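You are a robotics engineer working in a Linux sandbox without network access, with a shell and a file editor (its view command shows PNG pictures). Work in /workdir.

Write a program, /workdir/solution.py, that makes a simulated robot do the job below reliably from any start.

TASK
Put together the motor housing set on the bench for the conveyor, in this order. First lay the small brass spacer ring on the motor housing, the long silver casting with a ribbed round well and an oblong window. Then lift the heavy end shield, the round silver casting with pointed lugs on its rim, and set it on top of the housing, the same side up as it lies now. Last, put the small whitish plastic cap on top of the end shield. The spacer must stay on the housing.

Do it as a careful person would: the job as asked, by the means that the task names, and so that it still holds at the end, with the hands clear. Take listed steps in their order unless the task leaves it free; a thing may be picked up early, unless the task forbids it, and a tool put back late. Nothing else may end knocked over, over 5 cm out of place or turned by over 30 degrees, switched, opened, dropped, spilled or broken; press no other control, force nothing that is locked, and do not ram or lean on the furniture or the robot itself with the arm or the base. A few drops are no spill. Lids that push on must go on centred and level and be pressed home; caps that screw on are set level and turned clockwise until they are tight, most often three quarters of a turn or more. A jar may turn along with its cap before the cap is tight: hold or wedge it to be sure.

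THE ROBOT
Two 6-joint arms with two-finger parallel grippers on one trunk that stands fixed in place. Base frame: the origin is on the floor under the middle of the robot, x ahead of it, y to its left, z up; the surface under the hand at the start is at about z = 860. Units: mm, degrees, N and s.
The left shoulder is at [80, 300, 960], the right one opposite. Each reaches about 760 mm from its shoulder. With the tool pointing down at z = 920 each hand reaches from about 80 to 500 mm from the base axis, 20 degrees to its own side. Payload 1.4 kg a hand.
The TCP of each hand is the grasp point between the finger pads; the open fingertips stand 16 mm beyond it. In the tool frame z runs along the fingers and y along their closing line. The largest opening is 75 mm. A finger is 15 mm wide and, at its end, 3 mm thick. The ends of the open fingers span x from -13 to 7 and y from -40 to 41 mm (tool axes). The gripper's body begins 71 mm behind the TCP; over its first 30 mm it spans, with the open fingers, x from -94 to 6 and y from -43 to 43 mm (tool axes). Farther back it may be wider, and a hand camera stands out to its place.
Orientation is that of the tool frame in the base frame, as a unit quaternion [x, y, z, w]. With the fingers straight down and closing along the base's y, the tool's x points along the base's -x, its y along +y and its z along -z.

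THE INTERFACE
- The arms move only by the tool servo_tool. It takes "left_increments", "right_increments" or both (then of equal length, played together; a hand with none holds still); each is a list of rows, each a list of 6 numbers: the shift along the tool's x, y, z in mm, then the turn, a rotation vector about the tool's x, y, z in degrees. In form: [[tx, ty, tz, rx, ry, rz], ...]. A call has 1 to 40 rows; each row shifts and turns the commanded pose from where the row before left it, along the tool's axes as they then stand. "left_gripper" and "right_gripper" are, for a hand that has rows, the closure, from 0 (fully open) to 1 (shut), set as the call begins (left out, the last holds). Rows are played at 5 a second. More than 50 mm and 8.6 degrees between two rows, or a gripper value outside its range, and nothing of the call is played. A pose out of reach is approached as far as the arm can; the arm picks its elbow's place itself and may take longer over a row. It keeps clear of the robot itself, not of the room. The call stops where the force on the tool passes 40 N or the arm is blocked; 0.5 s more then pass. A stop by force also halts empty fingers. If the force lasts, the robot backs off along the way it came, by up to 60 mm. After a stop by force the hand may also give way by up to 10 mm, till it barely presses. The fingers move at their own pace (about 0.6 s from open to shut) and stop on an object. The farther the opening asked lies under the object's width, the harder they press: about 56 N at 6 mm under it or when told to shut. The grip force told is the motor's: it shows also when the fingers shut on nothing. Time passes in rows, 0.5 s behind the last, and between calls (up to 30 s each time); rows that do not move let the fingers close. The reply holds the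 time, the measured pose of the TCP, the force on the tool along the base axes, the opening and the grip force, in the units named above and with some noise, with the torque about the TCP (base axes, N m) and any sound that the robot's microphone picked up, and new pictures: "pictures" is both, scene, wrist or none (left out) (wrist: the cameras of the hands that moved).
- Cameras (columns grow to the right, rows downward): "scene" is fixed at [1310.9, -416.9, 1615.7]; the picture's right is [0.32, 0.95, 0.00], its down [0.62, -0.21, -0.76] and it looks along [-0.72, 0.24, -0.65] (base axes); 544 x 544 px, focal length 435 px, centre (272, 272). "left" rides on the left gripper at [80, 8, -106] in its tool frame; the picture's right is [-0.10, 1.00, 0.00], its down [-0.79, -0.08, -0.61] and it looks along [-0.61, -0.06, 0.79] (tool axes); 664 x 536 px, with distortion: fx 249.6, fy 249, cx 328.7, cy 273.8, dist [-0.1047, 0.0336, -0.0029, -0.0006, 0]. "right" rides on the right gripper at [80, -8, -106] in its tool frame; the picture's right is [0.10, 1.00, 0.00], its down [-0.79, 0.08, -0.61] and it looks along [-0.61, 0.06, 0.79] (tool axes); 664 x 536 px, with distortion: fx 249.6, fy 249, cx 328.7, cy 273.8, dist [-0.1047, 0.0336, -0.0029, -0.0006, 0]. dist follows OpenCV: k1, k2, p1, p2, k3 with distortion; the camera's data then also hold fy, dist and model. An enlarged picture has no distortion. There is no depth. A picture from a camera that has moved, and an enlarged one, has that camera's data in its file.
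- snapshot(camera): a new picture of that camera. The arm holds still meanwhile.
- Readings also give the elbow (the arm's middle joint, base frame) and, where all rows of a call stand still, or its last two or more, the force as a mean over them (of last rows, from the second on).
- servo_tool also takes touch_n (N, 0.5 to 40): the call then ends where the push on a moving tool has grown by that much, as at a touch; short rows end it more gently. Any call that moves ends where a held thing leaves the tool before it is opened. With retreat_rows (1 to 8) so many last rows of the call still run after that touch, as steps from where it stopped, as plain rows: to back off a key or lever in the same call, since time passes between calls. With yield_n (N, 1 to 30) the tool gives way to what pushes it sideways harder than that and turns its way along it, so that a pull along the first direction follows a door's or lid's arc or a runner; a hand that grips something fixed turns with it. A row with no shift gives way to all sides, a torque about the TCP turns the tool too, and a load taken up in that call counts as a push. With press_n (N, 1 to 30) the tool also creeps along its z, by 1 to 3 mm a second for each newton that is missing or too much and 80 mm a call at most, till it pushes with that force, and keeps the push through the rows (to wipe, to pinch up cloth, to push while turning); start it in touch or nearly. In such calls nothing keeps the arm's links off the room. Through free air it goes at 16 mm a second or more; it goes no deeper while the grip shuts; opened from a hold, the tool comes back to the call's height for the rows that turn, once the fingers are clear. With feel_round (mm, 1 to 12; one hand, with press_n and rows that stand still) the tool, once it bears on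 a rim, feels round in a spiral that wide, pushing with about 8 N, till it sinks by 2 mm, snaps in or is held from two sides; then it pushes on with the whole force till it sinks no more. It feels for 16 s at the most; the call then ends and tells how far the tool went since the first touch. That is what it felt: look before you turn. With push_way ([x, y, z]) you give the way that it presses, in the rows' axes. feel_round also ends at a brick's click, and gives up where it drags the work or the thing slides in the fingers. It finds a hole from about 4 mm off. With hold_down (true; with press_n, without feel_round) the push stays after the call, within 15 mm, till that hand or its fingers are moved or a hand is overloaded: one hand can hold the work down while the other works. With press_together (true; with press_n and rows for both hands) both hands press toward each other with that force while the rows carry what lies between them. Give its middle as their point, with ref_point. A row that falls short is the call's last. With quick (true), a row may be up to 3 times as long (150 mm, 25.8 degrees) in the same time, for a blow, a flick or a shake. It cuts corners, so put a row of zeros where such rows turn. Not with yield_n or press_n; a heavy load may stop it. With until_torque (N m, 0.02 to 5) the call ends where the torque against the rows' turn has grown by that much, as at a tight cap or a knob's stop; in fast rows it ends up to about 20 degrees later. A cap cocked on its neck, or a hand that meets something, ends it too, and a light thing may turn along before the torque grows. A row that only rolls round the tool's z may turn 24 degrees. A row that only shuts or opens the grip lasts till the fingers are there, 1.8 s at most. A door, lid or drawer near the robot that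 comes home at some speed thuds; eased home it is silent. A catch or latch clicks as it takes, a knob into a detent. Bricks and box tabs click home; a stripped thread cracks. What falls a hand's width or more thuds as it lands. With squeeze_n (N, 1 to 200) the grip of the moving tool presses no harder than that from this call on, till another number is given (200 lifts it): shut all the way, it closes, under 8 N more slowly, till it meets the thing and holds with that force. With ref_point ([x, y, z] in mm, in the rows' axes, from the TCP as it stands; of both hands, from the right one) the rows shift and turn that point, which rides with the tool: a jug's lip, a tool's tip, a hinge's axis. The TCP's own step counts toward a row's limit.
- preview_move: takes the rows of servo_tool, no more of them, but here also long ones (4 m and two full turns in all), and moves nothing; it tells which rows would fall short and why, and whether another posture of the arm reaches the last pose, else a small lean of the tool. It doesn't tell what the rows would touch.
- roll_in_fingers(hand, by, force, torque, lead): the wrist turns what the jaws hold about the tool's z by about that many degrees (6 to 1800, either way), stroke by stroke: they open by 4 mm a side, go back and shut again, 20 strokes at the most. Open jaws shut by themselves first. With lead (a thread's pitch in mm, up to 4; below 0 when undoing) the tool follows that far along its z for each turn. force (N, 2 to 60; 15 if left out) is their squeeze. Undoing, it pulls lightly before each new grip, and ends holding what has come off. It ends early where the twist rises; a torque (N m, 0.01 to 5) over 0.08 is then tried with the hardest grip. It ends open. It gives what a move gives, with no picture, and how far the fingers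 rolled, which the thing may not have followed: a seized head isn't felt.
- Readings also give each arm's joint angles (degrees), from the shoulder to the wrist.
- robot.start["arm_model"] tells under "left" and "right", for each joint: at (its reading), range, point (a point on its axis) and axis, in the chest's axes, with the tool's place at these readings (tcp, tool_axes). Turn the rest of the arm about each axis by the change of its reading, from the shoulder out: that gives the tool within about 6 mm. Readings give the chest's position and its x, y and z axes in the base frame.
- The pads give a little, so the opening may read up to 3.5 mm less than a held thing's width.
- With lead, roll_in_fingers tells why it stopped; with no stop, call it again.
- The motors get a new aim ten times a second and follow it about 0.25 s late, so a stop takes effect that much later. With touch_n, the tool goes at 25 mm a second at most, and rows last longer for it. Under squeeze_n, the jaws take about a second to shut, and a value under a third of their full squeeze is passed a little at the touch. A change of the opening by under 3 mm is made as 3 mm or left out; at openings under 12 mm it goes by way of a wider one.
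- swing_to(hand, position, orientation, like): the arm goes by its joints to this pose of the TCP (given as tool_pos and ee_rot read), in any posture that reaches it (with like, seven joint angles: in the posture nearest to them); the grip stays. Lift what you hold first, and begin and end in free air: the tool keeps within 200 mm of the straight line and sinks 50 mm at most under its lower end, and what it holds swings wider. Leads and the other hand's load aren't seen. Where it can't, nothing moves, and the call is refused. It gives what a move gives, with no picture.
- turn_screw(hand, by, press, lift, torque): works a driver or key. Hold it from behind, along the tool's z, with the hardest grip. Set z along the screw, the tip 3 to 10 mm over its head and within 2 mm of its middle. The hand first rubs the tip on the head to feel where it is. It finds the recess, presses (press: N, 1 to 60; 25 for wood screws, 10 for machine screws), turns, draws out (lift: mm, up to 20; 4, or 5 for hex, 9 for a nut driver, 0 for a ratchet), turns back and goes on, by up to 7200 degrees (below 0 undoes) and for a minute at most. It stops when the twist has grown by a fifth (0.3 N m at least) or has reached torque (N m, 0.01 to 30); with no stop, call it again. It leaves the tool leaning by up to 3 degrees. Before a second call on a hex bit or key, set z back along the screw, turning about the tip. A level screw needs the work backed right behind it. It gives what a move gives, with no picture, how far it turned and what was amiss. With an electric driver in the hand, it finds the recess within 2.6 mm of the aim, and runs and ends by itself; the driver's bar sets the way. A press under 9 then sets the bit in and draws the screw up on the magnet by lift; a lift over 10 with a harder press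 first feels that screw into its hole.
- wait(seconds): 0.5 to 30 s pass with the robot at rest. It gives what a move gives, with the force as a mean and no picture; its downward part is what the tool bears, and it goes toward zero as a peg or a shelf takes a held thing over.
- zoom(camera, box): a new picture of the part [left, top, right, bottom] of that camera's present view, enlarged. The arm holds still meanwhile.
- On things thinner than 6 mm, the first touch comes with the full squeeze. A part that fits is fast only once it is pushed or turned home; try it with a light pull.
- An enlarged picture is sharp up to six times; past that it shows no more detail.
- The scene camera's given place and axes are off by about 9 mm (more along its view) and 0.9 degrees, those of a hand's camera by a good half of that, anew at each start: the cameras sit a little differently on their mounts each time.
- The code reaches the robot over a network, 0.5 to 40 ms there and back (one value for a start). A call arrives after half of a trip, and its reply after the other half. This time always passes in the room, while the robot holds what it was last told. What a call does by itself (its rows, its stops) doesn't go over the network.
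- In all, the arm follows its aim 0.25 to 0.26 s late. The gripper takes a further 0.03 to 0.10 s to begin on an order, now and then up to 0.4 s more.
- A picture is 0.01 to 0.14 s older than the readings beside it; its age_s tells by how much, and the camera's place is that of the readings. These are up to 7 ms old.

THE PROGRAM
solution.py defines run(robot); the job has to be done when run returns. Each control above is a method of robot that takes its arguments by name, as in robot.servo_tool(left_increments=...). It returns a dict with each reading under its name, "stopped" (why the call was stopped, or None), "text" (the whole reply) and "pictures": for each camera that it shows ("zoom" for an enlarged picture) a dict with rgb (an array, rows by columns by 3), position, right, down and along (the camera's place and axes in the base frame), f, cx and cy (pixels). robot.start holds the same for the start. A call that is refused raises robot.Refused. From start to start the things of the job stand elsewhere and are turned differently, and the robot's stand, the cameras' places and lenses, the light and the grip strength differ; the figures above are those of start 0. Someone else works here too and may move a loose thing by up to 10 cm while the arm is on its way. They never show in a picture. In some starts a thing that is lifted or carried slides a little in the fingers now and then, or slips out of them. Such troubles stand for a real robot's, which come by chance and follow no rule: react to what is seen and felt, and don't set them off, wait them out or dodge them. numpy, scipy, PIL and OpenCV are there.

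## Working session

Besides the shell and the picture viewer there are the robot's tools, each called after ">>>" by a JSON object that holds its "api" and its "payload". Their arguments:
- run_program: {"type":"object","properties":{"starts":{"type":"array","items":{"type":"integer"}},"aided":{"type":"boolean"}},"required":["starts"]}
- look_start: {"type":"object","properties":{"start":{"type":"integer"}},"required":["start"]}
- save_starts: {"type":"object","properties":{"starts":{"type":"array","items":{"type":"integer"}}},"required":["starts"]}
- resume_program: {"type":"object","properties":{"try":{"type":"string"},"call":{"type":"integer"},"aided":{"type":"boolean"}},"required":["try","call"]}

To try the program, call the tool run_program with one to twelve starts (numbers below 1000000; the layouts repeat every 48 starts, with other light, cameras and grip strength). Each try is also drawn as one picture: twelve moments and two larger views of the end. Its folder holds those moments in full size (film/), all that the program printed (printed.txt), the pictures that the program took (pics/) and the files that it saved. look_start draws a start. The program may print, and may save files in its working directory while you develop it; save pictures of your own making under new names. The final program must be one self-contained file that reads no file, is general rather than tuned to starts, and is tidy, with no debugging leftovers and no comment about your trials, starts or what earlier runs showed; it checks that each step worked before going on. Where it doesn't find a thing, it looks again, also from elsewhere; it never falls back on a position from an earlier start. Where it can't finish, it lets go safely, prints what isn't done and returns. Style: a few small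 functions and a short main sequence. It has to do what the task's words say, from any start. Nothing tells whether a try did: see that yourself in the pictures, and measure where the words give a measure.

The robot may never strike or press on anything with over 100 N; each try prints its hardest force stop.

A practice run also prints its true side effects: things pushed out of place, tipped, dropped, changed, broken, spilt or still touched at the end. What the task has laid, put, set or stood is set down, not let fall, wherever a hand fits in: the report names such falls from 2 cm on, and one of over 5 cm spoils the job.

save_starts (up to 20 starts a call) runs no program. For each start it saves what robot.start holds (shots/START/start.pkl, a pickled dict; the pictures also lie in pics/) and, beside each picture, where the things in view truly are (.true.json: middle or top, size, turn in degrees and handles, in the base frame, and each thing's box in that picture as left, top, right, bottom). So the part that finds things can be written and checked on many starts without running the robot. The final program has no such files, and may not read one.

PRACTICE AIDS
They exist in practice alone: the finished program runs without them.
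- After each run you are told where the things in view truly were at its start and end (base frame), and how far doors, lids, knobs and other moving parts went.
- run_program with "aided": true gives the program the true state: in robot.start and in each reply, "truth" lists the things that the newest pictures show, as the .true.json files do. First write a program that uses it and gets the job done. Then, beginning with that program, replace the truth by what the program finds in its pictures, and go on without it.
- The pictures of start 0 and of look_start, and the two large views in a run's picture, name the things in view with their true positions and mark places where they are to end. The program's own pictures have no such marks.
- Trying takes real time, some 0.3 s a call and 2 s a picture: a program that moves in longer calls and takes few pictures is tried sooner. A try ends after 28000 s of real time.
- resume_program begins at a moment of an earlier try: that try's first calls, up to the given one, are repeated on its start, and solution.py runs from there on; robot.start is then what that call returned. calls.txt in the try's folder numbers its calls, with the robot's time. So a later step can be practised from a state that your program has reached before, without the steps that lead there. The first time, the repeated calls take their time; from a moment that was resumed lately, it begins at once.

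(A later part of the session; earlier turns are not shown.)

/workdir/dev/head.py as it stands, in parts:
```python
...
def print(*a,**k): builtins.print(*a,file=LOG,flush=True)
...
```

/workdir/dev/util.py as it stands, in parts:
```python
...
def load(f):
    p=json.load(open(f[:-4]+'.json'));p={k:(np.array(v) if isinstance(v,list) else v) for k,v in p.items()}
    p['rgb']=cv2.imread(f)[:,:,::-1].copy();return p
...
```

```bash
cd /workdir && cat dev/vis0.py dev/lib1.py dev/head.py dev/e7.py dev/util.py dev/mont.py
```

```text
class View:
    def __init__(s, p):
        s.p = p; s.o = np.array(p["position"], float)
        A = np.array([p["right"], p["down"], p["along"]], float)
        U, _, V = np.linalg.svd(A); s.A = U @ V
        s.f = np.array([p["f"], p.get("fy", p["f"])]); s.c = np.array([p["cx"], p["cy"]]) - 0.5
        s.dist = p.get("dist"); s.rgb = p["rgb"]
        s.grey = cv2.GaussianBlur(s.rgb.astype(np.float32).mean(2), (0, 0), 0.8)
    def project(s, P):
        d = (np.asarray(P, float) - s.o) @ s.A.T
        xy = d[..., :2] / np.maximum(d[..., 2:], 1.0)
        if s.dist is not None:
            k1, k2, p1, p2, k3 = s.dist
            x, y = np.clip(xy[..., 0], -3, 3), np.clip(xy[..., 1], -3, 3); r2 = x * x + y * y
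            k = 1 + r2 * (k1 + r2 * (k2 + r2 * k3))
            xy = np.stack([x * k + 2 * p1 * x * y + p2 * (r2 + 2 * x * x), y * k + p1 * (r2 + 2 * y * y) + 2 * p2 * x * y], -1)
        return xy * s.f + s.c
    def sample(s, uv, img=None):
        uv = uv.astype(np.float32)
        return cv2.remap(s.grey if img is None else img, uv[..., 0], uv[..., 1], cv2.INTER_LINEAR, borderValue=float("nan"))
SHIELD = [(19.9, 0, 1), (30.1, -0.5, -1), (112.4, -1.8, 1), (118.6, -1.8, -1)]
HOUSING = [(17.7, 0, 1), (26.1, 0, -1), (37.1, -6, 1), (44.5, -5.5, -1), (69.9, -17.3, 1), (72.3, -17.2, -1), (107.3, 10, 1), (125.5, 7.2, -1)]
def circle_points(model, n=120):
    a = (np.arange(n) + .5) * 2 * np.pi / n; u = np.stack([np.cos(a), np.sin(a), 0 * a], 1)
    P = np.concatenate([u * r + [0, 0, z] for r, z, _ in model])
    return P, np.concatenate([u * sg for _, _, sg in model]), np.repeat(np.arange(len(model)), n)
def fit(view, model, c, R=np.eye(3), spans=(8, 5, 3, 2, 1.5, 1.2), tilt_sd=0.1):
    P0, N0, idx = circle_points(model); c = np.array(c, float)
    for span in spans:
        P, N = P0 @ R.T + c, N0 @ R.T
        uv = view.project(P); t = view.project(P + np.cross(R[:, 2], N) * .1) - uv
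        px = np.linalg.norm(view.f) / 1.414 / np.linalg.norm(P - view.o, axis=1)
        n = np.stack([t[:, 1], -t[:, 0]], 1); n /= np.linalg.norm(n, axis=1, keepdims=True)
        n *= np.sign(np.sum(n * (view.project(P + N * .1) - uv), 1))[:, None]
        w = np.maximum(span * px, 2.5); k = np.linspace(-1, 1, 41)
        prof = view.sample(uv[:, None] + n[:, None] * (w[:, None] * k)[..., None])
        g = np.nan_to_num(np.gradient(prof, axis=1) / (w[:, None] * .05))
        j = np.clip(np.argmax(g * (1 - .5 * k * k), 1), 1, 39); i = np.arange(len(j))
        a, b, d = g[i, j - 1], g[i, j], g[i, j + 1]
        e = w * (k[j] + .05 * np.clip((a - d) / (2 * (a - 2 * b + d) - 1e-6), -1, 1))
        ok = (b > 2) & np.isfinite(prof).all(1)
        J = np.zeros((len(P), 5))
        for m in range(5):
            dP = np.eye(3)[m] if m < 3 else np.cross(np.eye(3)[m - 3], P - c) * .01
            J[:, m] = np.sum(n * (view.project(P + dP * .1) - uv), 1) * 10
        x = np.zeros(5); wt = ok * 1.0
        for sc in (1, .5, .3, .2, .2):
            H = (J * wt[:, None]).T @ J + np.diag([1e-3] * 3 + [1e-4 / tilt_sd**2] * 2)
            x = np.linalg.solve(H, (J * wt[:, None]).T @ e)
            res = e - J @ x; wt = ok / (1 + (res / (w * sc)) ** 2) ** 2
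        c = c + x[:3]; R = Rot.from_rotvec([x[3] * .01, x[4] * .01, 0]).as_matrix() @ R
    good = ok & (np.abs(res) < np.maximum(.5 * px, 1.0)); seen = np.isfinite(prof).all(1)
    info = [(round(good[idx == m].sum() / max(1, seen[idx == m].sum()), 2), round(float(np.median((res / px)[(idx == m) & good])), 2) if good[idx == m].any() else 0) for m in range(len(model))]
    return c, R, good.sum() / max(seen.sum(), 1), info
def ring_search(view, model, c, half, step=1.0):
    R = max(m[0] for m in model); n = int((half + R + 4) / step)
    ax = np.arange(-n, n + 1) * step; X, Y = np.meshgrid(ax, ax); S = 0
    for r, z, sg in model:
        g = view.sample(view.project(np.stack([X + c[0], Y + c[1], X * 0 + c[2] + z], -1)))
        g = cv2.GaussianBlur(g, (0, 0), 1.0)
        gx, gy = np.nan_to_num(cv2.Sobel(g, -1, 1, 0) / 8), np.nan_to_num(cv2.Sobel(g, -1, 0, 1) / 8)
        m = np.hypot(gx, gy) + 3
        k = int(r / step * 1.15 + 3); kx, ky = np.meshgrid(*[np.arange(-k, k + 1) * step] * 2); rr = np.hypot(kx, ky) + 1e-6
        w = np.exp(-.5 * ((rr - r) / (.5 + .04 * r)) ** 2); w /= w.sum()
        S = S + sg * (cv2.filter2D(gx / m, -1, w * kx / rr) + cv2.filter2D(gy / m, -1, w * ky / rr))
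    S[np.hypot(X, Y) > half] = -9
    i = np.unravel_index(np.argmax(S), S.shape)
    return np.array([c[0] + X[i], c[1] + Y[i], c[2]]), S[i] / len(model)
def best_fit(view, model, c, half=50):
    c, sc = ring_search(view, model[:2], c, half)
    c, R, q, info = fit(view, model[:2], c, spans=(4, 3, 2, 1.5, 1.2), tilt_sd=.05)
    return fit(view, model, c, R)
FRICTION = np.array([0.2, 0.62, 0.4, 0.35, 0.3, 0.25])
FINGER = np.array([(6, 7.95, -15), (6, 2.85, 13.2), (6, 2.05, 14), (6, 0.15, 14), (-4.8, 0.15, 14), (-27, 0.5, -6)])
def ikq(side, T):
    q = ik(side, T, -15)
    assert q is not None, "unreachable"
    return q
def finger_shift(v, T, width):
    P, Tn = [], []
    for sg in (1, -1):
        V = FINGER * [1, sg, 1] + [0, sg * width / 2, 0]
        for a, b, n in zip(V, V[1:], (16, 1, 5, 5, 14)):
            P += [a + (b - a) * (k + .5) / n for k in range(n)]; Tn += [sg * (b - a) / np.linalg.norm(b - a)] * n
    P, Tn = np.array(P) @ T[:3, :3].T + T[:3, 3], np.array(Tn) @ T[:3, :3].T
    uv = v.project(P); t = v.project(P + Tn * .1) - uv; n = np.stack([-t[:, 1], t[:, 0]], 1); n /= np.linalg.norm(n, axis=1, keepdims=True)
    g = np.log(v.grey + 10); c = np.zeros(3); px = v.f[0] / 140
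    for step, k in ((1.5, 10), (.5, 4), (.15, 4)):
        D = c + step * (np.indices([2 * k + 1] * 3).reshape(3, -1).T - k); w = max(1, step * px * .8)
        uv = v.project(P[None] + D[:, None]); s = np.nan_to_num(np.tanh((v.sample(uv + n * w, g) - v.sample(uv - n * w, g)) * 2)).mean(1)
        c = D[s.argmax()]
    return T[:3, :3].T @ c, s.max()
GIVE = np.array([.7, .55, .9, 2.6, 2.6, 2.6])
def lever(side, q):
    T = fk(side, q); p = T[:3, 3] + T[:3, :3] @ [5, 0, 12]
    return np.array([((fk(side, q + .01 * e) @ [5, 0, 12, 1])[2] - p[2]) / np.radians(.01) for e in np.eye(6)]) / 1000
class Hand(Arm):
    def __init__(s, robot, side):
        super().__init__(robot, side); s.way = np.zeros(6); s.sag = np.zeros(6); s.mount = np.zeros(3); s.verbose = False; s.load = 0.0
    def follow(s, path, learn=1.0, load=None, **kw):
        loads = np.linspace(s.load, s.load if load is None else load, len(path) + 1)[1:]; s.load = loads[-1]
        q = ikq(s.side, s.T); out = []; q0 = q
        for T, w in zip(path, loads):
            n = ikq(s.side, T); s.way = np.clip(s.way + (n - q) / 0.15, -1, 1); q = n
            out.append(fk(s.side, q + s.way * FRICTION + s.sag + w * GIVE * lever(s.side, q)))
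        P = []; a = s.cmd
        for T in out: P += line(a, T, 48, 8.4); a = T
        ok = s.play(P, **kw)
        if ok: s.sag += learn * (q - ikq(s.side, s.T))
        E = path[-1]
        print(f"t={s.r['time']} {s.side} goal {E[:3,3]} err {s.T[:3,3]-E[:3,3]} rot {Rot.from_matrix(s.T[:3,:3]@E[:3,:3].T).as_rotvec(degrees=True)} sag {s.sag} F {s.F} M {s.r[s.side+'_ft_torque']} w {s.width} g {s.r[s.side+'_grip_force']}", s.r["stopped"] or "", *[k+': '+str(v) for k,v in s.r.items() if 'reach' in k or 'sound' in k or 'hear' in k])
        return ok
    def go(s, G, mm=20, deg=6, **kw):
        return s.follow(line(s.T, G, mm, deg), **kw)
    def fly(s, G, mm=35, deg=7, **kw):
        a, b = ikq(s.side, s.T), ik(s.side, G); assert b is not None, 'unreachable'
        P = [fk(s.side, a + (b - a) * k / 20) for k in range(21)]
        g = np.array([gap(x, y) for x, y in zip(P, P[1:])]).max(0) * 20
        n = max(1, int(np.ceil(max(g[0] / mm, g[1] / deg))))
        return s.follow([fk(s.side, a + (b - a) * k / n) for k in range(1, n + 1)], learn=.6, **kw)
    def settle(s, G, tol=1.5, n=3):
        for _ in range(n):
            if gap(s.T, G)[0] < tol: break
            s.go(G, 5, learn=.5)
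    def look(s, box=None):
        s.read(s.robot.wait(seconds=.5))
        v = View(s.robot.zoom(camera=s.side, box=box)["pictures"]["zoom"] if box else s.robot.snapshot(camera=s.side)["pictures"][s.side])
        v.o -= s.T[:3, :3] @ s.mount
        return v
    def calibrate(s):
        s.mount = np.zeros(3); s.mount, q = finger_shift(s.look([210, 170, 450, 364]), s.T, s.width); print('mount', s.mount, round(q, 2))
def up(T, dz, S=np.eye(4)):
    G = T.copy(); G[:3, 3] += S[:3, 2] * dz; return G
def tru(robot, *names):
    r = robot.snapshot(camera='scene')
    print('   TRUTH', [(n, t['centre'], t['yaw'], t['tilt']) for n in names for t in [thing(r, n)] if t])
import builtins
LOG=open('log.txt','w')
def print(*a,**k): builtins.print(*a,file=LOG,flush=True)
np.set_printoptions(suppress=True,precision=1,linewidth=200)
def run(robot):
    A=Hand(robot,'right');L=Hand(robot,'left');s=robot.start
    P=np.array(thing(s,'shield')['centre'])+[0,0,24]
    h=thing(s,'housing');w=np.array(h['centre'])+43*np.array([np.cos(np.radians(h['yaw'])),np.sin(np.radians(h['yaw'])),0])
    A.go(up(A.T,1010-A.T[2,3]),30)
    az=bearing('right',P);u=rot('z',az)[:,0]
    A.fly(pose('right',P-u*30+[0,0,120],40),grip=0);A.calibrate()
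    c,R,q,_=best_fit(A.look(),SHIELD,P);print('shield',c,q,Rot.from_matrix(R).as_rotvec(degrees=True))
    S=frame(R@rot('z',az),c);t=44
    Rl=rot('y',-t)@DOWN
    G=S@frame(Rl,np.array([-1,0,-10])-Rl@[7,0,16])
    A.go(up(G,35));A.settle(up(G,35))
    A.go(G,6,learn=0);scene_zoom(robot,P,170)
    A.grip(1,8);print('grip',A.width,A.r['right_grip_force'],A.F)
    A.way[:]=0
    A.follow([up(G,k*.5) for k in range(1,9)],load=15,learn=0)
    A.go(up(G,50),8);A.settle(up(G,50),3,2);tru(robot,'shield')
    D=[]
    def rec():
        A.read(robot.wait(seconds=1));q=ikq('right',A.T);D.append((q,ikq('right',A.cmd)-q,A.way.copy(),lever('right',q),A.F,A.r['right_ft_torque']))
    tt=np.degrees(np.arccos(-G[2,2]))
    for r,z in((450,1000),(400,1060),(450,1030),(520,1060),(570,1030),(600,1000),(570,1030),(520,1000),(450,1060),(400,1000),(450,1060)):
        A.go(pose('right',[60+r,-300,z],tt),12);rec()
    pickle.dump(D,open('data.pkl','wb'))
    tru(robot,'shield');scene_zoom(robot,A.T[:3,3],200)
    L.go(up(L.T,1010-L.T[2,3]),30)
    L.fly(pose('left',[290,-10,960],62,0,-45));L.look();L.look([100,150,500,473])
    L.fly(pose('left',[300,300,1220],45))
    b=bearing('right',w);u=rot('z',b)[:,0];d=np.linalg.norm(w[:2]-AXIS['right'])
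    p=w-u*110;p[2]=G[2,3]+78
    G=pose('right',p,tt);A.fly(up(G,40),20);A.settle(up(G,40),3,2);tru(robot,'shield')
    A.go(up(G,10),5,learn=0);tru(robot,'shield')
    A.go(up(G,-6),3,learn=0);tru(robot,'shield')
    A.follow([up(G,-6)]*8,load=0,learn=0);tru(robot,'shield')
    A.grip(0,6);A.go(up(G,60),10);tru(robot,'shield');scene_zoom(robot,p,260)
import json,cv2,numpy as np,glob,pickle
from scipy.ndimage import map_coordinates,gaussian_filter
def load(f):
    p=json.load(open(f[:-4]+'.json'));p={k:(np.array(v) if isinstance(v,list) else v) for k,v in p.items()}
    p['rgb']=cv2.imread(f)[:,:,::-1].copy();return p
def truth(s):
    return {a['name'].split()[-1]:a for a in json.load(open(f'/workdir/shots/{s%48}/pics/000_scene.true.json'))['things']}
def proj(p, P):
    d = np.array(P) - p["position"]
    return np.stack([p["cx"] + p["f"] * (d @ p["right"]) / (d @ p["along"]), p["cy"] + p["f"] * (d @ p["down"]) / (d @ p["along"])], -1)
def back(p,uv,z):
    d=p['along']+(uv[0]-p['cx'])/p['f']*p['right']+(uv[1]-p['cy'])/p['f']*p['down']
    return p['position']+d*(z-p['position'][2])/d[2]
def well(h): return np.array(h['centre'][:2])+43*np.array([np.cos(np.radians(h['yaw'])),np.sin(np.radians(h['yaw']))])
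#!/usr/bin/env python3
import sys,cv2,numpy as np,os
# usage: mont.py cols height files...
cols=int(sys.argv[1]);H=int(sys.argv[2]);ims=[]
for f in sys.argv[3:]:
    a=cv2.imread(f);a=cv2.resize(a,(int(a.shape[1]*H/a.shape[0]),H),interpolation=cv2.INTER_AREA)
    cv2.putText(a,f.split('/')[1][-8:]+' '+os.path.basename(f)[:-4],(4,14),0,.45,(0,0,255),1);ims.append(a)
W=max(a.shape[1] for a in ims);ims=[np.pad(a,((0,0),(0,W-a.shape[1]),(0,0))) for a in ims]
while len(ims)%cols:ims.append(ims[0]*0)
cv2.imwrite('/workdir/dev/v.png',np.vstack([np.hstack(ims[i:i+cols]) for i in range(0,len(ims),cols)]))
```

View /workdir/start0/pics/000_scene.png

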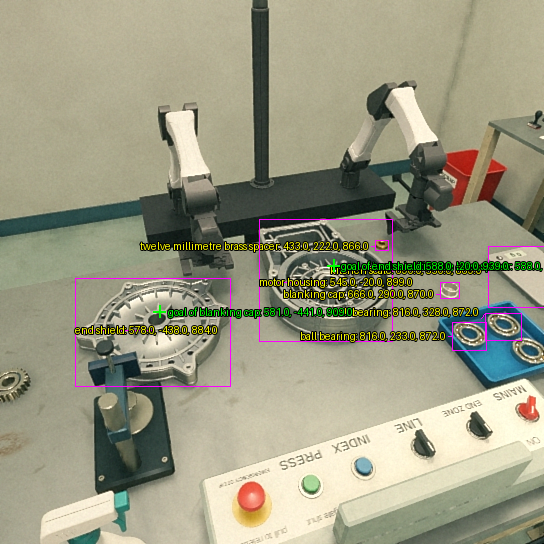

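```bash
cd /workdir && ls runs/013_start13 runs/014_start13 && cat runs/013_start13/log.txt | cut -c1-260; echo; cat runs/014_start13/log.txt | cut -c1-300; cat dev/e6.py
```

```text
runs/013_start13:
calls.txt
film
film.png
log.txt
pics
printed.txt
solution.py

runs/014_start13:
calls.txt
data.pkl
film
film.png
log.txt
pics
printed.txt
solution.py
t=1.5 right goal [ 299.9 -245.2 1010. ] err [ 0.5 -0.6 -0.6] rot [ 0.   0.1 -0.1] sag [ 0.2 -0.2  0.   0.  -0.   0.1] F [-3.1 -1.8 -2.1] M [-0.01, -0.06, 0.0] w 75.1 g 0.0 
t=3.5 right goal [ 483.2 -346.7 1028. ] err [ 0.3  1.1 -1.9] rot [0.2 0.4 0. ] sag [ 0.1 -0.4  0.2 -0.1 -0.1 -0. ] F [-4.5  1.3 -2.6] M [0.04, 0.04, 0.03] w 75.1 g 0.1 
mount [ 8.9 -4.7 -3.2] 0.75
shield [ 513.9 -348.2  912.6] 0.9313725490196079 [-0.7 -1.5  0. ]
t=7.0 right goal [ 511.4 -347.9  956.5] err [1.  0.7 1.4] rot [-0.1 -0.2 -0. ] sag [-0.  -0.4  0.4 -0.2  0.1 -0.1] F [ 2.2 -0.5  2.9] M [0.03, 0.07, 0.02] w 75.1 g 0.0 
t=7.7 right goal [ 511.4 -347.9  956.5] err [-0.1 -0.2 -0.7] rot [-0.1  0.1  0.2] sag [-0.  -0.4  0.4 -0.1  0.1 -0. ] F [0.6 0.5 1.3] M [0.01, 0.09, -0.03] w 75.1 g 0.0 
t=9.4 right goal [ 511.4 -347.9  921.5] err [-1.3 -0.1  0. ] rot [-0.  -0.2 -0.2] sag [-0.  -0.4  0.4 -0.1  0.1 -0. ] F [ 2.8 -0.9  2.6] M [0.02, 0.13, 0.04] w 75.1 g 0.0 
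grip 61.6 53.6 [-0.8  0.1  3.2]
lift [-6.4  1.2  1.2] [-2.2  0.4 14.8] [-3.7 -0.5 -7.2] [0.0, -0.22, 0.01] 61.8 None [ 0.  -0.6 -1.9  1.4 -0.2  0. ]
lift [-22.5   3.6   1.8] [-2.2  0.4 34.8] [ -6.3   0.7 -10.9] [0.04, -0.26, 0.02] 61.6 None [-0.1 -1.6 -3.1 -1.4 -0.1 -0.2]
lift [-40.5   5.7   2.1] [-2.2  0.4 54.8] [ -6.8   1.8 -15.1] [0.06, -0.3, -0.04] 61.8 None [-0.1 -2.8 -4.1 -4.8 -0.2 -0.4]
lift [-44.9   6.3  11. ] [-2.2  0.4 74.8] [ -7.4   0.9 -19.5] [0.02, -0.18, -0.02] 61.8 None [-0.1 -3.4 -5.3 -5.1 -0.2 -0.3]
   TRUTH [('shield', [464.0, -344.0, 893.0], -144.0, 1)]
lower [-39.3   5.5   2.3] [ 7.1 -0.9 -6.9]
lower [-40.    5.1   1.2] [3.3 1.1 1.2]
lower [-39.9   5.3   0.2] [-2.6 -0.6  6.3]
lower [-29.    3.8  -0.5] [-6.1  0.9 15.2]
t=32.7 right goal [ 511.4 -347.9  981.5] err [-2.4  0.1 -0.8] rot [-0.2  0.2  0. ] sag [-0.1 -0.  -0.2 -0.1  0.3  0.1] F [-6.6  0.3 -3.8] M [0.01, -0.02, 0.05] w 74.8 g 0.0 
   TRUTH [('shield', [486.0, -347.0, 884.0], -143.0, 0)]
t=33.6 right goal [ 483.2 -346.7 1028. ] err [1.6 0.1 1.5] rot [ 0.3 -0.3  0.1] sag [-0.  -0.1 -0.  -0.1  0.   0.1] F [ 2.8  1.1 -1.5] M [-0.01, -0.02, -0.02] w 74.8 g 0.1 
shield [ 487.1 -346.7  912.6] 0.8363636363636363 [-0.7 -1.5  0. ]
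t=36.2 right goal [ 487.4 -321.6  951.2] err [0.6 0.3 0.2] rot [ 0.4 -0.2 -0. ] sag [ 0.1 -0.1 -0.1  0.2 -0.4 -0.1] F [ 1.5 -0.6  2.6] M [0.03, 0.05, 0.05] w 37.8 g 0.0 
t=37.9 right goal [ 487.4 -321.6  916.2] err [0.4 0.4 4. ] rot [-0.1  0.1 -0.2] sag [ 0.1 -0.1 -0.1  0.2 -0.4 -0.1] F [ 2.  -0.8  6.8] M [0.18, 0.11, 0.06] w 37.5 g 0.0 
grip 0.0 41.3 [-0.1  0.9 -0.5]
lift [ 1.3  0.8 23.7] [ 3.5  0.6 32.3] [-0.3 -0.3 -2.9] [-0.01, -0.06, -0.01] 0.0 None [-0.  -0.7 -0.7  0.4 -0.  -0. ]
lift [ 2.1  0.4 43.5] [ 3.5  0.6 52.3] [ 0.2  0.2 -2.5] [0.01, -0.08, -0.02] 0.0 None [ 0.  -0.7 -0.7  0.4 -0.  -0.1]
lift [ 3.1  0.4 63.5] [ 3.5  0.6 72.3] [ 2.6 -0.1 -1.5] [-0.03, -0.03, 0.0] 0.0 None [ 0.  -0.8 -0.7  0.6 -0.1  0. ]
lift [ 3.4  0.4 83.3] [ 3.5  0.6 92.3] [ 0.7  0.2 -1. ] [0.01, -0.07, -0.02] 0.0 None [ 0.  -0.8 -0.6  0.5 -0.1  0. ]
   TRUTH [('shield', [488.0, -347.0, 884.0], -143.0, 0)]
lower [ 4.   0.6 70.2] [3.5 0.1 2. ]
lower [ 3.6  0.2 53.3] [-0.2  0.4  0.8]
lower [ 3.3  0.5 37. ] [0.5 0.1 2. ]
lower [ 4.2  0.2 16.6] [ 0.8 -0.7  2.8]
t=59.6 right goal [ 487.4 -321.6  976.2] err [-1.3 -0.7 -2. ] rot [-0.3  0.3  0.2] sag [ 0.1 -0.1 -0.4  0.2 -0.2  0.2] F [-3.1  0.7 -2.9] M [-0.01, -0.07, -0.07] w 38.1 g 0.0 
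   TRUTH [('shield', [488.0, -347.0, 884.0], -143.0, 0)]
t=60.6 right goal [ 483.2 -346.7 1028. ] err [ 0.8 -0.6 -1.1] rot [-0.   0.2 -0.3] sag [ 0.1 -0.3 -0.3  0.2 -0.1  0.1] F [-1.5  0.9 -1.9] M [-0.01, -0.07, -0.04] w 75.1 g 0.0 
shield [ 488.7 -346.8  912.3] 0.8483290488431876 [-0.7 -1.5  0. ]
t=63.0 right goal [ 487.4 -346.6  947.2] err [0.7 0.2 0.3] rot [-0.1 -0.1  0. ] sag [ 0.1 -0.3 -0.2  0.3 -0.   0.1] F [ 0.  -0.5  1.7] M [0.04, 0.1, 0.0] w 0.0 g 38.5 
t=64.7 right goal [ 487.4 -346.6  912.2] err [0.5 0.3 0.8] rot [-0.1 -0.2  0. ] sag [ 0.1 -0.3 -0.2  0.3 -0.   0.1] F [-0.3 -0.4  3. ] M [0.02, 0.05, 0.02] w 0.0 g 38.9 
grip 20.8 0.1 [-2.5  0.2  2.2]
lift [-4.6  2.7  0.9] [-0.9  0.7 17. ] [ 3.4 -0.1 -5.5] [0.13, -0.16, -0.18] 21.1 None [ 0.1 -1.4 -1.3  1.1 -0.6 -0.9]
lift [-17.4   3.8   2.3] [-0.9  0.7 37. ] [ -1.3   0.5 -13. ] [0.12, -0.19, -0.01] 21.3 None [ 0.2 -2.6 -2.4 -0.9 -0.7 -0.8]
lift [-35.5   4.9   3.9] [-0.9  0.7 57. ] [  1.4   0.  -14.1] [0.05, -0.01, -0.18] 21.6 None [ 0.3 -3.5 -3.7 -4.  -0.8 -0.6]
lift [-43.9   5.9  11.3] [-0.9  0.7 77. ] [  0.   -0.6 -19.1] [0.1, -0.15, 0.02] 21.9 None [ 0.1 -4.3 -4.7 -5.4 -0.6 -0.1]
   TRUTH [('shield', [444.0, -344.0, 891.0], -142.0, 1)]
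lower [-40.1   4.2   4.1] [ -2.9   1.1 -12.3]
lower [-40.1   5.4   3.1] [ 3.2 -0.7 -1.9]
lower [-38.9   5.2   1.3] [-10.5   1.    3.7]
lower [-29.3   4.   -0.1] [-1.2 -0.9  3.1]
t=95.2 right goal [ 487.4 -346.6  972.2] err [-0.9  0.6  0.6] rot [0.1 0.  0.2] sag [ 0.1 -0.1 -0.3  0.2 -0.2  0.1] F [-1.   0.3 -3.9] M [-0.02, -0.08, 0.01] w 0.0 g 41.4 
   TRUTH [('shield', [464.0, -346.0, 884.0], -142.0, 0)]

t=1.6 right goal [ 299.9 -245.2 1010. ] err [ 0.2 -0.4 -1.2] rot [-0.1  0.6 -0.1] sag [ 0.1 -0.5  0.2 -0.2  0.  -0. ] F [-4.6 -2.9 -3.4] M [0.03, -0.05, 0.04] w 75.1 g 0.0 
t=3.6 right goal [ 483.2 -346.7 1028. ] err [0.5 1.4 2. ] rot [ 0.1 -0.4  0.1] sag [ 0.  -0.4  0.2 -0.1 -0.1 -0.1] F [-6.4  1.8 -4.3] M [0.03, -0.03, -0.01] w 75.1 g 0.1 
mount [ 9.  -4.8 -2.9] 0.72
shield [ 514.2 -348.5  912.5] 0.9064039408866995 [-0.7 -1.5 -0. ]
t=7.1 right goal [ 507.  -347.6  953.7] err [ 0.  -0.4  1. ] rot [-0.3  0.  -0.2] sag [-0.1 -0.3  0.4 -0.4  0.3 -0. ] F [0.3 0.1 3.4] M [0.04, 0.1, -0.01] w 75.1 g 0.0 
t=8.9 right goal [ 507.  -347.6  918.7] err [0.1 1.2 0.1] rot [ 0.1 -0.1  0.3] sag [-0.1 -0.3  0.4 -0.4  0.3 -0. ] F [0.3 0.2 2.9] M [-0.03, 0.1, 0.04] w 75.1 g 0.0 
grip 61.8 54.0 [-0.6 -0.8  3.9]
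t=13.3 right goal [ 507.  -347.6  922.7] err [-2.8  0.   1.4] rot [0.1 0.8 0. ] sag [-0.1 -0.3  0.4 -0.4  0.3 -0. ] F [ -2.4   0.3 -16.7] M [-0.05, -0.3, 0.02] w 61.8 g 53.7 
t=15.1 right goal [ 507.  -347.6  968.7] err [-19.7   1.7 -28.4] rot [ 1.   7.3 -0.2] sag [ 0.  -2.5  0.1 -5.4  0.3 -0.3] F [ -0.3  -0.3 -25.7] M [-0.02, -0.19, 0.0] w 61.8 g 54.2 
t=17.5 right goal [ 507.  -347.6  968.7] err [-43.2   5.6 -46.6] rot [ 1.7 13.4  0.2] sag [ 0.  -2.5  0.1 -5.4  0.3 -0.3] F [-1.3 -0.6 -9. ] M [-0.19, 0.16, -0.12] w 61.3 g 53.6 stopped in row 7 (right hand): the arm was blocked; the commanded pose is now the measured one
t=21.5 right goal [ 507.  -347.6  968.7] err [-51.7   6.9 -46. ] rot [ 1.4 12.6  0.9] sag [ 0.  -2.5  0.1 -5.4  0.3 -0.3] F [  1.3   1.1 -14.4] M [0.01, -0.07, 0.01] w 61.8 g 54.4 stopped in row 15 (right hand): the arm was blocked; the commanded pose is now the measured one
   TRUTH [('shield', [457.0, -344.0, 884.0], -143.0, 0)]
t=24.7 right goal [ 510. -300. 1000.] err [-61.2   4.3 -46.4] rot [-1.3 12.2  1.8] sag [ 0.  -2.5  0.1 -5.4  0.3 -0.3] F [ -1.1   0.1 -20. ] M [0.04, -0.12, -0.03] w 61.8 g 54.2 stopped in row 11 (right hand): the arm was blocked; the commanded pose is now the measured one
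t=29.7 right goal [ 460. -300. 1060.] err [-75.3   2.7 -55.5] rot [ 0.  11.7  0.5] sag [ 0.  -2.5  0.1 -5.4  0.3 -0.3] F [ -1.8   1.  -20.7] M [0.03, -0.22, 0.0] w 61.8 g 53.9 stopped in row 12 (right hand): the arm was blocked; the commanded pose is now the measured one
t=31.7 right goal [ 510. -300. 1030.] err [-66.    2.5  81. ] rot [ -0.1 -14.2   0.3] sag [ 0.  -2.5  0.1 -5.4  0.3 -0.3] F [ 2.2 -1.4  1.3] M [0.04, 0.08, 0.04] w 0.0 g 41.6 stopped in row 1 (right hand): the held thing left the tool; the commanded pose is now the measured one
t=36.7 right goal [ 580. -300. 1060.] err [ 20.6   0.7 129.2] rot [  0.1 -22.9   0.6] sag [ 0.1  4.3  4.6  6.1 -0.4 -0. ] F [-8.5  0.4 -7.4] M [-0.01, -0.11, -0.02] w 0.0 g 41.4 
t=41.7 right goal [ 630. -300. 1030.] err [-1.3 -0.4  5.5] rot [-0.3 -0.5 -0.4] sag [-0.   5.   4.5  6.1  0.2 -0.2] F [2.3 1.  1.6] M [0.0, 0.05, 0.02] w 0.0 g 41.5 
t=44.5 right goal [ 660. -300. 1000.] err [0.2 0.5 2.7] rot [ 0.3 -0.5 -0. ] sag [-0.   5.5  4.   6.6  0.  -0.4] F [-6.1 -0.1 -2.3] M [-0.01, 0.05, -0.05] w 0.0 g 41.6 
t=47.3 right goal [ 630. -300. 1030.] err [ 0.8  0.4 -5.3] rot [-0.2  0.9  0.3] sag [-0.1  4.4  5.   5.8  0.1 -0. ] F [7.5 0.8 3.3] M [0.0, -0.02, -0.01] w 0.0 g 41.5 
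t=50.4 right goal [ 580. -300. 1000.] err [ 0.9 -0.7 -1.9] rot [-0.1  0.5  0.1] sag [-0.   3.8  5.8  5.1  0.1  0.1] F [10.7  0.2  3. ] M [0.0, 0.13, 0.09] w 0.0 g 41.4 
t=54.0 right goal [ 510. -300. 1060.] err [ 0.9 -0.4 -4.2] rot [ 0.1  0.2 -0.3] sag [ 0.   3.5  5.3  5.7  0.2 -0.1] F [6.8 0.6 1.9] M [0.02, -0.11, 0.02] w 0.0 g 42.0 
t=57.5 right goal [ 460. -300. 1000.] err [-0.6  0.5 -1.7] rot [ 0.1  0.5 -0.1] sag [-0.   3.3  5.4  5.3  0.2 -0.3] F [ 4.3 -0.1  2.2] M [0.03, 0.09, 0.03] w 0.0 g 41.5 
t=60.9 right goal [ 510. -300. 1060.] err [-0.2 -1.1  0.6] rot [-0.2 -0.3  0.3] sag [0.1 3.5 5.1 5.6 0.  0.1] F [1.  1.2 2.1] M [-0.06, 0.04, -0.03] w 0.0 g 41.8 
   TRUTH [('shield', [388.0, -290.0, 884.0], -136.0, 0)]
t=64.0 left goal [ 332.1  530.4 1010. ] err [-0.9 -1.3 -5.6] rot [-0.1 -0.   0.1] sag [0. 0. 0. 0. 0. 0.] F [-6.3 -3.5 -3.2] M [0.05, -0.01, 0.03] w 75.1 g 0.1  left hand out of reach, approached as far as the arm can: row 5 (row 5: joint 4 at its end (1 is at the shoulder); short by 4.0 mm and 0.0 
t=68.3 left goal [290. -10. 960.] err [-0.2  2.2  3.4] rot [-0.1  0.2  0.1] sag [-0.2  0.5  0.2 -0.7  0.2  0. ] F [ 1.6 -3.2  1.1] M [0.1, 0.04, -0.01] w 75.1 g 0.2 
t=73.7 left goal [ 300.  300. 1220.] err [3.3 0.8 1.5] rot [ 0.1 -0.2 -0.3] sag [-0.4  0.1  0.6 -0.7  0.4 -0.3] F [-0.6 -2.1 -4.3] M [-0.01, -0.08, 0.05] w 75.1 g 0.0 
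t=77.8 right goal [ 474.3   13.6 1036.7] err [-2.2  1.6  6.4] rot [ 0.8 -0.6  0.1] sag [-0.   4.   5.   5.8 -0.  -0.1] F [-6.3 -4.9 -3. ] M [0.0, 0.03, 0.05] w 0.0 g 41.7 
t=78.8 right goal [ 474.3   13.6 1036.7] err [-0.4  0.3  3.8] rot [ 0.2 -0.2  0.2] sag [-0.   4.1  5.2  5.7 -0.1  0. ] F [-7.1 -5.4 -4.4] M [0.1, -0.05, 0.05] w 0.0 g 41.7 
t=79.5 right goal [ 474.3   13.6 1036.7] err [ 0.8 -0.6  2. ] rot [-0.1 -0.4 -0.2] sag [-0.   4.2  5.3  5.7  0.1  0.1] F [0.2 0.2 2. ] M [-0.05, 0.06, 0.02] w 0.0 g 41.5 
   TRUTH [('shield', [388.0, -290.0, 884.0], -136.0, 0)]
t=81.4 right goal [ 474.3   13.6 1006.7] err [-0.2 -0.2  0.7] rot [ 0.1 -0.1 -0. ] sag [-0.   4.2  5.3  5.7  0.1  0.1] F [3.8 2.5 2. ] M [-0.07, 0.04, -0.01] w 0.0 g 42.0 
   TRUTH [('shield', [388.0, -290.0, 884.0], -136.0, 0)]
t=83.1 right goal [474.3  13.6 990.7] err [ 0.1 -0.3  0.2] rot [0.2 0.  0.1] sag [-0.   4.2  5.3  5.7  0.1  0.1] F [0.6 1.2 1.8] M [-0.06, 0.03, -0.03] w 0.0 g 41.6 
   TRUTH [('shield', [388.0, -290.0, 884.0], -136.0, 0)]
t=85.3 right goal [474.3  13.6 990.7] err [-12.3  -8.4 -32.3] rot [-2.8  4.1  0. ] sag [-0.   4.2  5.3  5.7  0.1  0.1] F [-5.  -3.5  7.7] M [-0.04, -0.06, -0.05] w 0.0 g 41.8 
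   TRUTH [('shield', [388.0, -290.0, 884.0], -136.0, 0)]
t=90.2 right goal [ 474.3   13.6 1056.7] err [-28.1 -20.8 -80.1] rot [-9.1 12.4 -0.3] sag [-0.   0.  -0.1 -0.3  0.  -0.4] F [-4.8 -3.3 -1.6] M [0.0, -0.05, -0.02] w 75.1 g 0.1 
   TRUTH [('shield', [388.0, -290.0, 884.0], -136.0, 0)]
def run(robot):
    A=Hand(robot,'right');s=robot.start
    P=np.array(thing(s,'shield')['centre'])+[0,0,24]
    A.go(up(A.T,1010-A.T[2,3]),30)
    az=bearing('right',P);u=rot('z',az)[:,0]
    for mode in ('out','wall','in'):
        A.fly(pose('right',P-u*30+[0,0,120],40),grip=0)
        if mode=='out':A.calibrate()
        c,R,q,_=best_fit(A.look(),SHIELD,P);print('shield',c,q,Rot.from_matrix(R).as_rotvec(degrees=True))
        S=frame(R@rot('z',az),c)
        t=38
        Rl=rot('y',-t)@DOWN
        low={'out':[2,0,-8],'wall':[2,25,-13],'in':[3,0,-17]}[mode]
        G=S@frame(Rl,np.array(low)-Rl@[7,0,16])
        A.go(up(G,35),grip={'out':0,'wall':.5,'in':1}[mode]);A.settle(up(G,35))
        A.go(G,6,learn=0);A.look([170,130,490,388]);scene_zoom(robot,P,100)
        A.grip({'out':1,'wall':1,'in':0}[mode],8);print('grip',A.width,A.r['right_grip_force'],A.F)
        for k in range(4):
            A.shift([0,0,20],7);A.read(robot.wait(seconds=1));print('lift',A.T[:3,3]-G[:3,3],A.cmd[:3,3]-G[:3,3],A.F,A.r['right_ft_torque'],A.width,A.r['stopped'],ikq('right',A.cmd)-ikq('right',A.T))
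        A.look([170,130,490,388]);scene_zoom(robot,P+[0,0,30],190);tru(robot,'shield')
        for k in range(4):
            A.shift([0,0,-20],7);print('lower',A.T[:3,3]-G[:3,3],A.F)
        A.grip({'out':0,'wall':.5,'in':1}[mode],6)
        A.go(up(G,60),10);tru(robot,'shield')
```

```bash
cd /workdir && cat shots/13/pics/000_scene.true.json | python3 -m json.tool | head -150; cat dev/reach.py; python3 dev/reach.py 2>&1 | tail -60
```

```text
{
    "time_s": 0.0,
    "things": [
        {
            "name": "twelve millimetre brass spacer",
            "centre": [
                538.0,
                296.0,
                866.0
            ],
            "size": [
                38.0,
                38.0,
                12.0
            ],
            "yaw": 79.0,
            "tilt": 0,
            "foot_top_z": [
                860.0,
                872.0
            ],
            "box": [
                422,
                211,
                441,
                227
            ]
        },
        {
            "name": "motor housing",
            "centre": [
                519.0,
                80.0,
                899.0
            ],
            "size": [
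                382.0,
                296.0,
                78.0
            ],
            "yaw": 0.0,
            "tilt": 0,
            "foot_top_z": [
                860.0,
                938.0
            ],
            "box": [
                250,
                157,
                432,
                322
            ]
        },
        {
            "name": "end shield",
            "centre": [
                513.0,
                -350.0,
                884.0
            ],
            "size": [
                295.0,
                334.0,
                48.0
            ],
            "yaw": -144.0,
            "tilt": 0,
            "foot_top_z": [
                860.0,
                908.0
            ],
            "box": [
                56,
                252,
                240,
                391
            ]
        },
        {
            "name": "blanking cap",
            "centre": [
                616.0,
                294.0,
                870.0
            ],
            "size": [
                44.0,
                43.0,
                20.0
            ],
            "yaw": -120.0,
            "tilt": 0,
            "foot_top_z": [
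                860.0,
                880.0
            ],
            "box": [
                442,
                231,
                464,
                252
            ]
        },
        {
            "name": "kitchen scale",
            "centre": [
                740.0,
                650.0,
                869.0
            ],
            "size": [
                170.0,
                220.0,
                18.0
            ],
            "yaw": -90.0,
            "tilt": 0,
            "foot_top_z": [
                860.0,
                878.0
            ]
        }
    ]
}
exec(open('dev/lib0.py').read())
import json
d=pickle.load(open('shots/11/start.pkl','rb'))
for side in('left','right'):
    T=frame(Rot.from_quat(d[side+'_ee_rot']).as_matrix(),d[side+'_tool_pos']);q=ik(side,T);print(q.round(1),d[side+'_joint angles'],gap(fk(side,q),T))
for z in (872,905,985,1005,1060):
    print(z,[(t,max([r for r in range(200,800,2) if ik('left',pose('left',[60+r,300,z],t)) is not None] or [0])) for t in (0,10,20,30,35,40,45,50,60)])
L=[]
for s in range(48):
    t={a['name'].split()[-1]:a for a in json.load(open(f'shots/{s}/pics/000_scene.true.json'))['things']}
    h=t['housing'];w=np.array(h['centre'][:2])+43*np.array([np.cos(np.radians(h['yaw'])),np.sin(np.radians(h['yaw']))])
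    D=lambda p:'%3d/%3d'%tuple(np.linalg.norm(np.array(p[:2])-AXIS[k]) for k in('left','right'))
    print(s,'spacer',D(t['spacer']['centre']),'cap',D(t['cap']['centre']),'shield',D(t['shield']['centre']),'well',D(w),w.round().astype(int),'y',int(h['yaw']),'cap-well %d sp-well %d sh-well %d'%tuple(np.linalg.norm(t[k]['centre'][:2]-w) for k in('cap','spacer','shield')))
[38.8 27.7 91.2 60.4  0.3 38.7] [-38.8, 27.7, 0.0, 91.2, 60.4, 90.4, -38.7] (np.float64(2.3437142008433856e-13), np.float64(3.254255627685299e-14))
[ 0.2 26.8 93.3 60.1 -0.3 -0.1] [0.2, 26.8, 0.0, 93.3, 60.1, 90.3, -0.1] (np.float64(3.595093471822542e-13), np.float64(2.1513788857401294e-14))
872 [(0, 466), (10, 510), (20, 552), (30, 598), (35, 620), (40, 640), (45, 662), (50, 682), (60, 716)]
905 [(0, 450), (10, 498), (20, 542), (30, 586), (35, 610), (40, 632), (45, 654), (50, 674), (60, 712)]
985 [(0, 376), (10, 448), (20, 502), (30, 550), (35, 574), (40, 598), (45, 622), (50, 646), (60, 688)]
1005 [(0, 344), (10, 428), (20, 490), (30, 538), (35, 562), (40, 588), (45, 612), (50, 636), (60, 680)]
1060 [(0, 0), (10, 334), (20, 436), (30, 498), (35, 524), (40, 550), (45, 578), (50, 604), (60, 652)]
0 spacer 381/641 cap 606/845 shield 901/536 well 617/597 [588 -20] y 0 cap-well 319 sp-well 287 sh-well 418
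1 spacer 402/696 cap 572/876 shield 763/443 well 612/686 [632  80] y 0 cap-well 288 sp-well 255 sh-well 422
2 spacer 477/683 cap 587/811 shield 939/528 well 672/575 [ 600 -100] y 0 cap-well 364 sp-well 307 sh-well 406
3 spacer 491/622 cap 649/813 shield 850/459 well 651/588 [600 -65] y 0 cap-well 283 sp-well 204 sh-well 375
4 spacer 425/548 cap 549/785 shield 880/455 well 626/532 [550 -91] y 0 cap-well 358 sp-well 222 sh-well 388
5 spacer 336/578 cap 572/718 shield 954/514 well 648/497 [ 532 -144] y 1 cap-well 312 sp-well 363 sh-well 395
6 spacer 495/576 cap 678/769 shield 959/570 well 663/528 [ 562 -134] y -4 cap-well 285 sp-well 215 sh-well 363
7 spacer 455/557 cap 561/737 shield 940/547 well 739/610 [ 651 -145] y 5 cap-well 337 sp-well 298 sh-well 351
8 spacer 293/546 cap 421/708 shield 803/458 well 574/622 [576  49] y 175 cap-well 241 sp-well 281 sh-well 416
9 spacer 402/464 cap 603/650 shield 932/504 well 668/489 [ 533 -173] y -178 cap-well 234 sp-well 271 sh-well 340
10 spacer 557/867 cap 605/838 shield 790/493 well 610/666 [621  59] y 177 cap-well 226 sp-well 308 sh-well 383
11 spacer 367/732 cap 620/932 shield 847/531 well 599/721 [636 134] y -1 cap-well 271 sp-well 290 sh-well 499
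12 spacer 427/639 cap 549/813 shield 891/511 well 658/584 [600 -77] y 0 cap-well 377 sp-well 293 sh-well 371
13 spacer 478/764 cap 556/813 shield 792/455 well 548/629 [562  80] y 0 cap-well 220 sp-well 217 sh-well 432
14 spacer 484/818 cap 550/791 shield 713/416 well 644/712 [665  77] y -180 cap-well 199 sp-well 312 sh-well 403
15 spacer 424/576 cap 540/708 shield 897/428 well 681/527 [ 567 -156] y -176 cap-well 330 sp-well 307 sh-well 388
16 spacer 424/587 cap 637/734 shield 904/513 well 607/484 [ 507 -112] y 8 cap-well 275 sp-well 255 sh-well 352
17 spacer 378/715 cap 601/941 shield 739/447 well 626/745 [665 136] y 177 cap-well 301 sp-well 284 sh-well 453
18 spacer 496/836 cap 594/837 shield 817/491 well 609/647 [611  39] y 173 cap-well 255 sp-well 344 sh-well 400
19 spacer 368/853 cap 573/1001 shield 643/446 well 629/831 [688 246] y 8 cap-well 337 sp-well 400 sh-well 468
20 spacer 448/814 cap 543/755 shield 865/513 well 644/669 [644  27] y -178 cap-well 207 sp-well 385 sh-well 439
21 spacer 519/681 cap 576/800 shield 925/577 well 632/604 [600 -29] y 0 cap-well 288 sp-well 194 sh-well 407
22 spacer 457/633 cap 593/650 shield 972/590 well 693/564 [ 600 -135] y 0 cap-well 194 sp-well 312 sh-well 363
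23 spacer 298/639 cap 538/829 shield 688/400 well 610/715 [642 117] y -177 cap-well 218 sp-well 321 sh-well 419
24 spacer 337/794 cap 576/963 shield 676/438 well 646/747 [680 118] y -176 cap-well 386 sp-well 439 sh-well 388
25 spacer 538/635 cap 526/693 shield 952/554 well 632/515 [ 540 -112] y -176 cap-well 283 sp-well 206 sh-well 388
26 spacer 465/760 cap 664/821 shield 893/564 well 621/558 [565 -62] y -5 cap-well 297 sp-well 365 sh-well 342
27 spacer 498/738 cap 593/816 shield 876/484 well 698/636 [653 -70] y -175 cap-well 332 sp-well 331 sh-well 396
28 spacer 381/692 cap 614/874 shield 764/461 well 525/604 [535  75] y -3 cap-well 283 sp-well 223 sh-well 385
29 spacer 436/416 cap 605/706 shield 919/502 well 749/630 [ 669 -138] y -1 cap-well 251 sp-well 330 sh-well 384
30 spacer 448/806 cap 573/878 shield 734/385 well 614/702 [640  97] y 2 cap-well 272 sp-well 309 sh-well 464
31 spacer 414/571 cap 600/809 shield 931/537 well 662/561 [ 586 -103] y -175 cap-well 356 sp-well 275 sh-well 379
32 spacer 455/640 cap 516/732 shield 886/462 well 561/480 [482 -70] y 0 cap-well 308 sp-well 239 sh-well 406
33 spacer 402/680 cap 691/870 shield 904/611 well 630/645 [623  16] y 14 cap-well 250 sp-well 285 sh-well 389
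34 spacer 399/678 cap 548/782 shield 817/465 well 622/602 [594 -20] y 0 cap-well 279 sp-well 304 sh-well 363
35 spacer 454/470 cap 657/727 shield 989/569 well 749/579 [ 629 -188] y -3 cap-well 273 sp-well 295 sh-well 360
36 spacer 385/792 cap 703/936 shield 780/567 well 639/725 [667  98] y -180 cap-well 240 sp-well 382 sh-well 339
37 spacer 428/498 cap 676/787 shield 970/560 well 731/550 [ 600 -193] y 0 cap-well 347 sp-well 311 sh-well 331
38 spacer 366/667 cap 649/903 shield 808/537 well 587/620 [584  33] y -5 cap-well 321 sp-well 276 sh-well 338
39 spacer 438/610 cap 657/860 shield 945/611 well 676/602 [620 -79] y -1 cap-well 349 sp-well 273 sh-well 356
40 spacer 355/695 cap 561/814 shield 824/495 well 622/658 [625  39] y 178 cap-well 251 sp-well 333 sh-well 406
41 spacer 416/685 cap 579/779 shield 875/504 well 567/546 [529 -20] y 0 cap-well 268 sp-well 272 sh-well 406
42 spacer 405/750 cap 700/931 shield 768/503 well 635/738 [669 118] y -178 cap-well 216 sp-well 296 sh-well 413
43 spacer 439/658 cap 507/783 shield 855/513 well 552/530 [511 -20] y 0 cap-well 322 sp-well 222 sh-well 374
44 spacer 585/684 cap 601/786 shield 887/457 well 717/589 [ 627 -139] y -4 cap-well 355 sp-well 244 sh-well 373
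45 spacer 445/727 cap 606/860 shield 828/492 well 527/560 [513  31] y 178 cap-well 319 sp-well 244 sh-well 402
46 spacer 458/747 cap 638/799 shield 814/441 well 610/589 [579 -21] y -177 cap-well 240 sp-well 318 sh-well 379
47 spacer 332/642 cap 555/789 shield 885/481 well 535/474 [464 -51] y 177 cap-well 347 sp-well 311 sh-well 412
```

```bash
cd /workdir && cut -c1-400 runs/014_start13/calls.txt | head -40; cat runs/014_start13/printed.txt | head -30; python3 -c "
import pickle,numpy as np
np.set_printoptions(precision=2,suppress=True,linewidth=200)
for d in pickle.load(open('runs/014_start13/data.pkl','rb')): print(*d)
"; ls runs/013_start13/pics
```

```text
1 1.6 s servo_tool
2 3.6 s servo_tool
3 4.6 s wait
4 4.6 s zoom
5 5.8 s wait
6 5.8 s snapshot
7 7.1 s servo_tool
8 8.9 s servo_tool
9 8.9 s zoom
10 11.2 s servo_tool
11 13.3 s servo_tool
12 15.1 s servo_tool
13 17.5 s servo_tool
14 21.5 s servo_tool
15 21.5 s snapshot
16 24.7 s servo_tool
17 26.3 s wait
18 29.7 s servo_tool
19 31.2 s wait
20 31.7 s servo_tool
21 33.2 s wait
22 36.7 s servo_tool
23 38.2 s wait
24 41.7 s servo_tool
25 43.2 s wait
26 44.5 s servo_tool
27 46.0 s wait
28 47.3 s servo_tool
29 48.8 s wait
30 50.4 s servo_tool
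31 51.9 s wait
32 54.0 s servo_tool
33 55.5 s wait
34 57.5 s servo_tool
35 59.0 s wait
36 60.9 s servo_tool
37 62.4 s wait
38 62.4 s snapshot
39 62.4 s zoom
40 64.0 s servo_tool
[  1.01   6.62 109.21  30.09  -0.44  -1.52] [-0.07 -1.19 -0.79  2.7   0.11  0.09] [ 1.    0.42 -1.   -1.   -0.    0.95] [ 0.   -0.38 -0.35 -0.1  -0.   -0.  ] [ -0.2   0.  -19.9] [0.03, -0.13, 0.03]
[  0.35 -14.03 105.97  30.06  -0.03  -0.06] [ 0.07  4.28  5.61 14.28  0.15  0.04] [-1. -1. -1.  1.  1.  1.] [ 0.   -0.37 -0.44 -0.19 -0.   -0.  ] [ 2.5 -1.   1.5] [0.01, 0.1, -0.02]
[  0.42 -14.74 105.93  29.23  -0.19  -0.08] [ 0.07 -0.12  0.11 -0.15 -0.06  0.03] [-1.    1.   -1.    1.    0.94  1.  ] [ 0.   -0.37 -0.44 -0.19 -0.   -0.  ] [0.3 0.  0.3] [0.02, -0.04, -0.04]
[-0.1  18.97 59.15 33.48  0.64 -0.22] [-0.09  0.77 -0.95  0.75 -0.09  0.2 ] [-1.  1. -1.  1.  1.  1.] [ 0.   -0.53 -0.44 -0.22  0.    0.  ] [-4.5  0.3 -3.8] [0.01, -0.07, 0.01]
[ 0.09 38.23 50.2  45.67 -0.58  0.1 ] [-0.04  0.89 -0.86  0.5  -0.11  0.11] [-0.3  1.  -1.   1.  -1.   1. ] [ 0.   -0.55 -0.39 -0.15 -0.   -0.  ] [-4.6 -0.8 -2.1] [0.01, 0.0, 0.01]
[-0.04 47.31 41.98 44.66  0.19  0.17] [-0.16  0.98 -0.95  0.36  0.32 -0.25] [-0.91  1.   -1.   -0.57  1.    0.36] [ 0.   -0.59 -0.39 -0.15  0.    0.  ] [-7.6  0.7 -2.5] [0.03, -0.02, -0.04]
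[ 0.04 39.79 49.35 46.19  0.15 -0.4 ] [-0.17 -0.76  0.14  0.46 -0.19 -0.15] [-0.66 -1.    1.    1.   -0.29 -0.77] [ 0.   -0.56 -0.39 -0.14  0.   -0.  ] [ 7.2 -0.2  1.9] [0.02, 0.01, -0.03]
[-0.08 24.27 80.17 30.38  0.06 -0.06] [-0.17 -0.72  0.12 -0.3  -0.29  0.26] [-0.91 -1.    1.   -1.   -1.    1.  ] [ 0.   -0.51 -0.4  -0.14  0.    0.  ] [5.9 0.  2. ] [0.04, 0.05, 0.05]
[-0.    9.05 86.61 39.16 -0.09  0.21] [-0.09 -0.75  0.45  0.2  -0.12  0.18] [-0.38 -1.    1.    1.   -1.    1.  ] [-0.   -0.44 -0.39 -0.14 -0.    0.  ] [4.2 0.  1. ] [-0.01, -0.04, 0.03]
[  0.04  -2.34 111.7   25.61   0.04   0.18] [-0.09 -0.52  0.42 -0.71  0.03 -0.42] [-0.38 -1.    1.   -1.   -0.42 -0.41] [ 0.   -0.38 -0.4  -0.14  0.    0.  ] [4.  0.7 1.6] [0.02, 0.1, 0.0]
[-0.1   8.45 86.53 39.23  0.04 -0.58] [-0.04  0.54 -0.62  0.28 -0.07  0.01] [-0.63  1.   -1.    1.   -0.65 -1.  ] [-0.   -0.43 -0.4  -0.15 -0.   -0.  ] [-1.6 -0.3 -1.4] [0.03, 0.01, 0.0]
000_left.json
000_left.png
000_right.json
000_right.png
000_scene.json
000_scene.png
004_zoom.json
004_zoom.png
007_right.json
007_right.png
012_zoom.json
012_zoom.png
013_zoom.json
013_zoom.png
027_zoom.json
027_zoom.png
028_zoom.json
028_zoom.png
029_scene.json
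029_scene.png
037_scene.json
037_scene.png
040_right.json
040_right.png
045_zoom.json
045_zoom.png
046_zoom.json
046_zoom.png
059_zoom.json
059_zoom.png
060_zoom.json
060_zoom.png
061_scene.json
061_scene.png
069_scene.json
069_scene.png
072_right.json
072_right.png
077_zoom.json
077_zoom.png
078_zoom.json
078_zoom.png
092_zoom.json
092_zoom.png
093_zoom.json
093_zoom.png
094_scene.json
094_scene.png
102_scene.json
102_scene.png
```

```bash
cd /workdir && python3 dev/mont.py 3 520 runs/013_start13/pics/007_right.png runs/013_start13/pics/012_zoom.png runs/013_start13/pics/013_zoom.png runs/013_start13/pics/027_zoom.png runs/013_start13/pics/028_zoom.png runs/013_start13/pics/093_zoom.png
```

```text
(no output)
```

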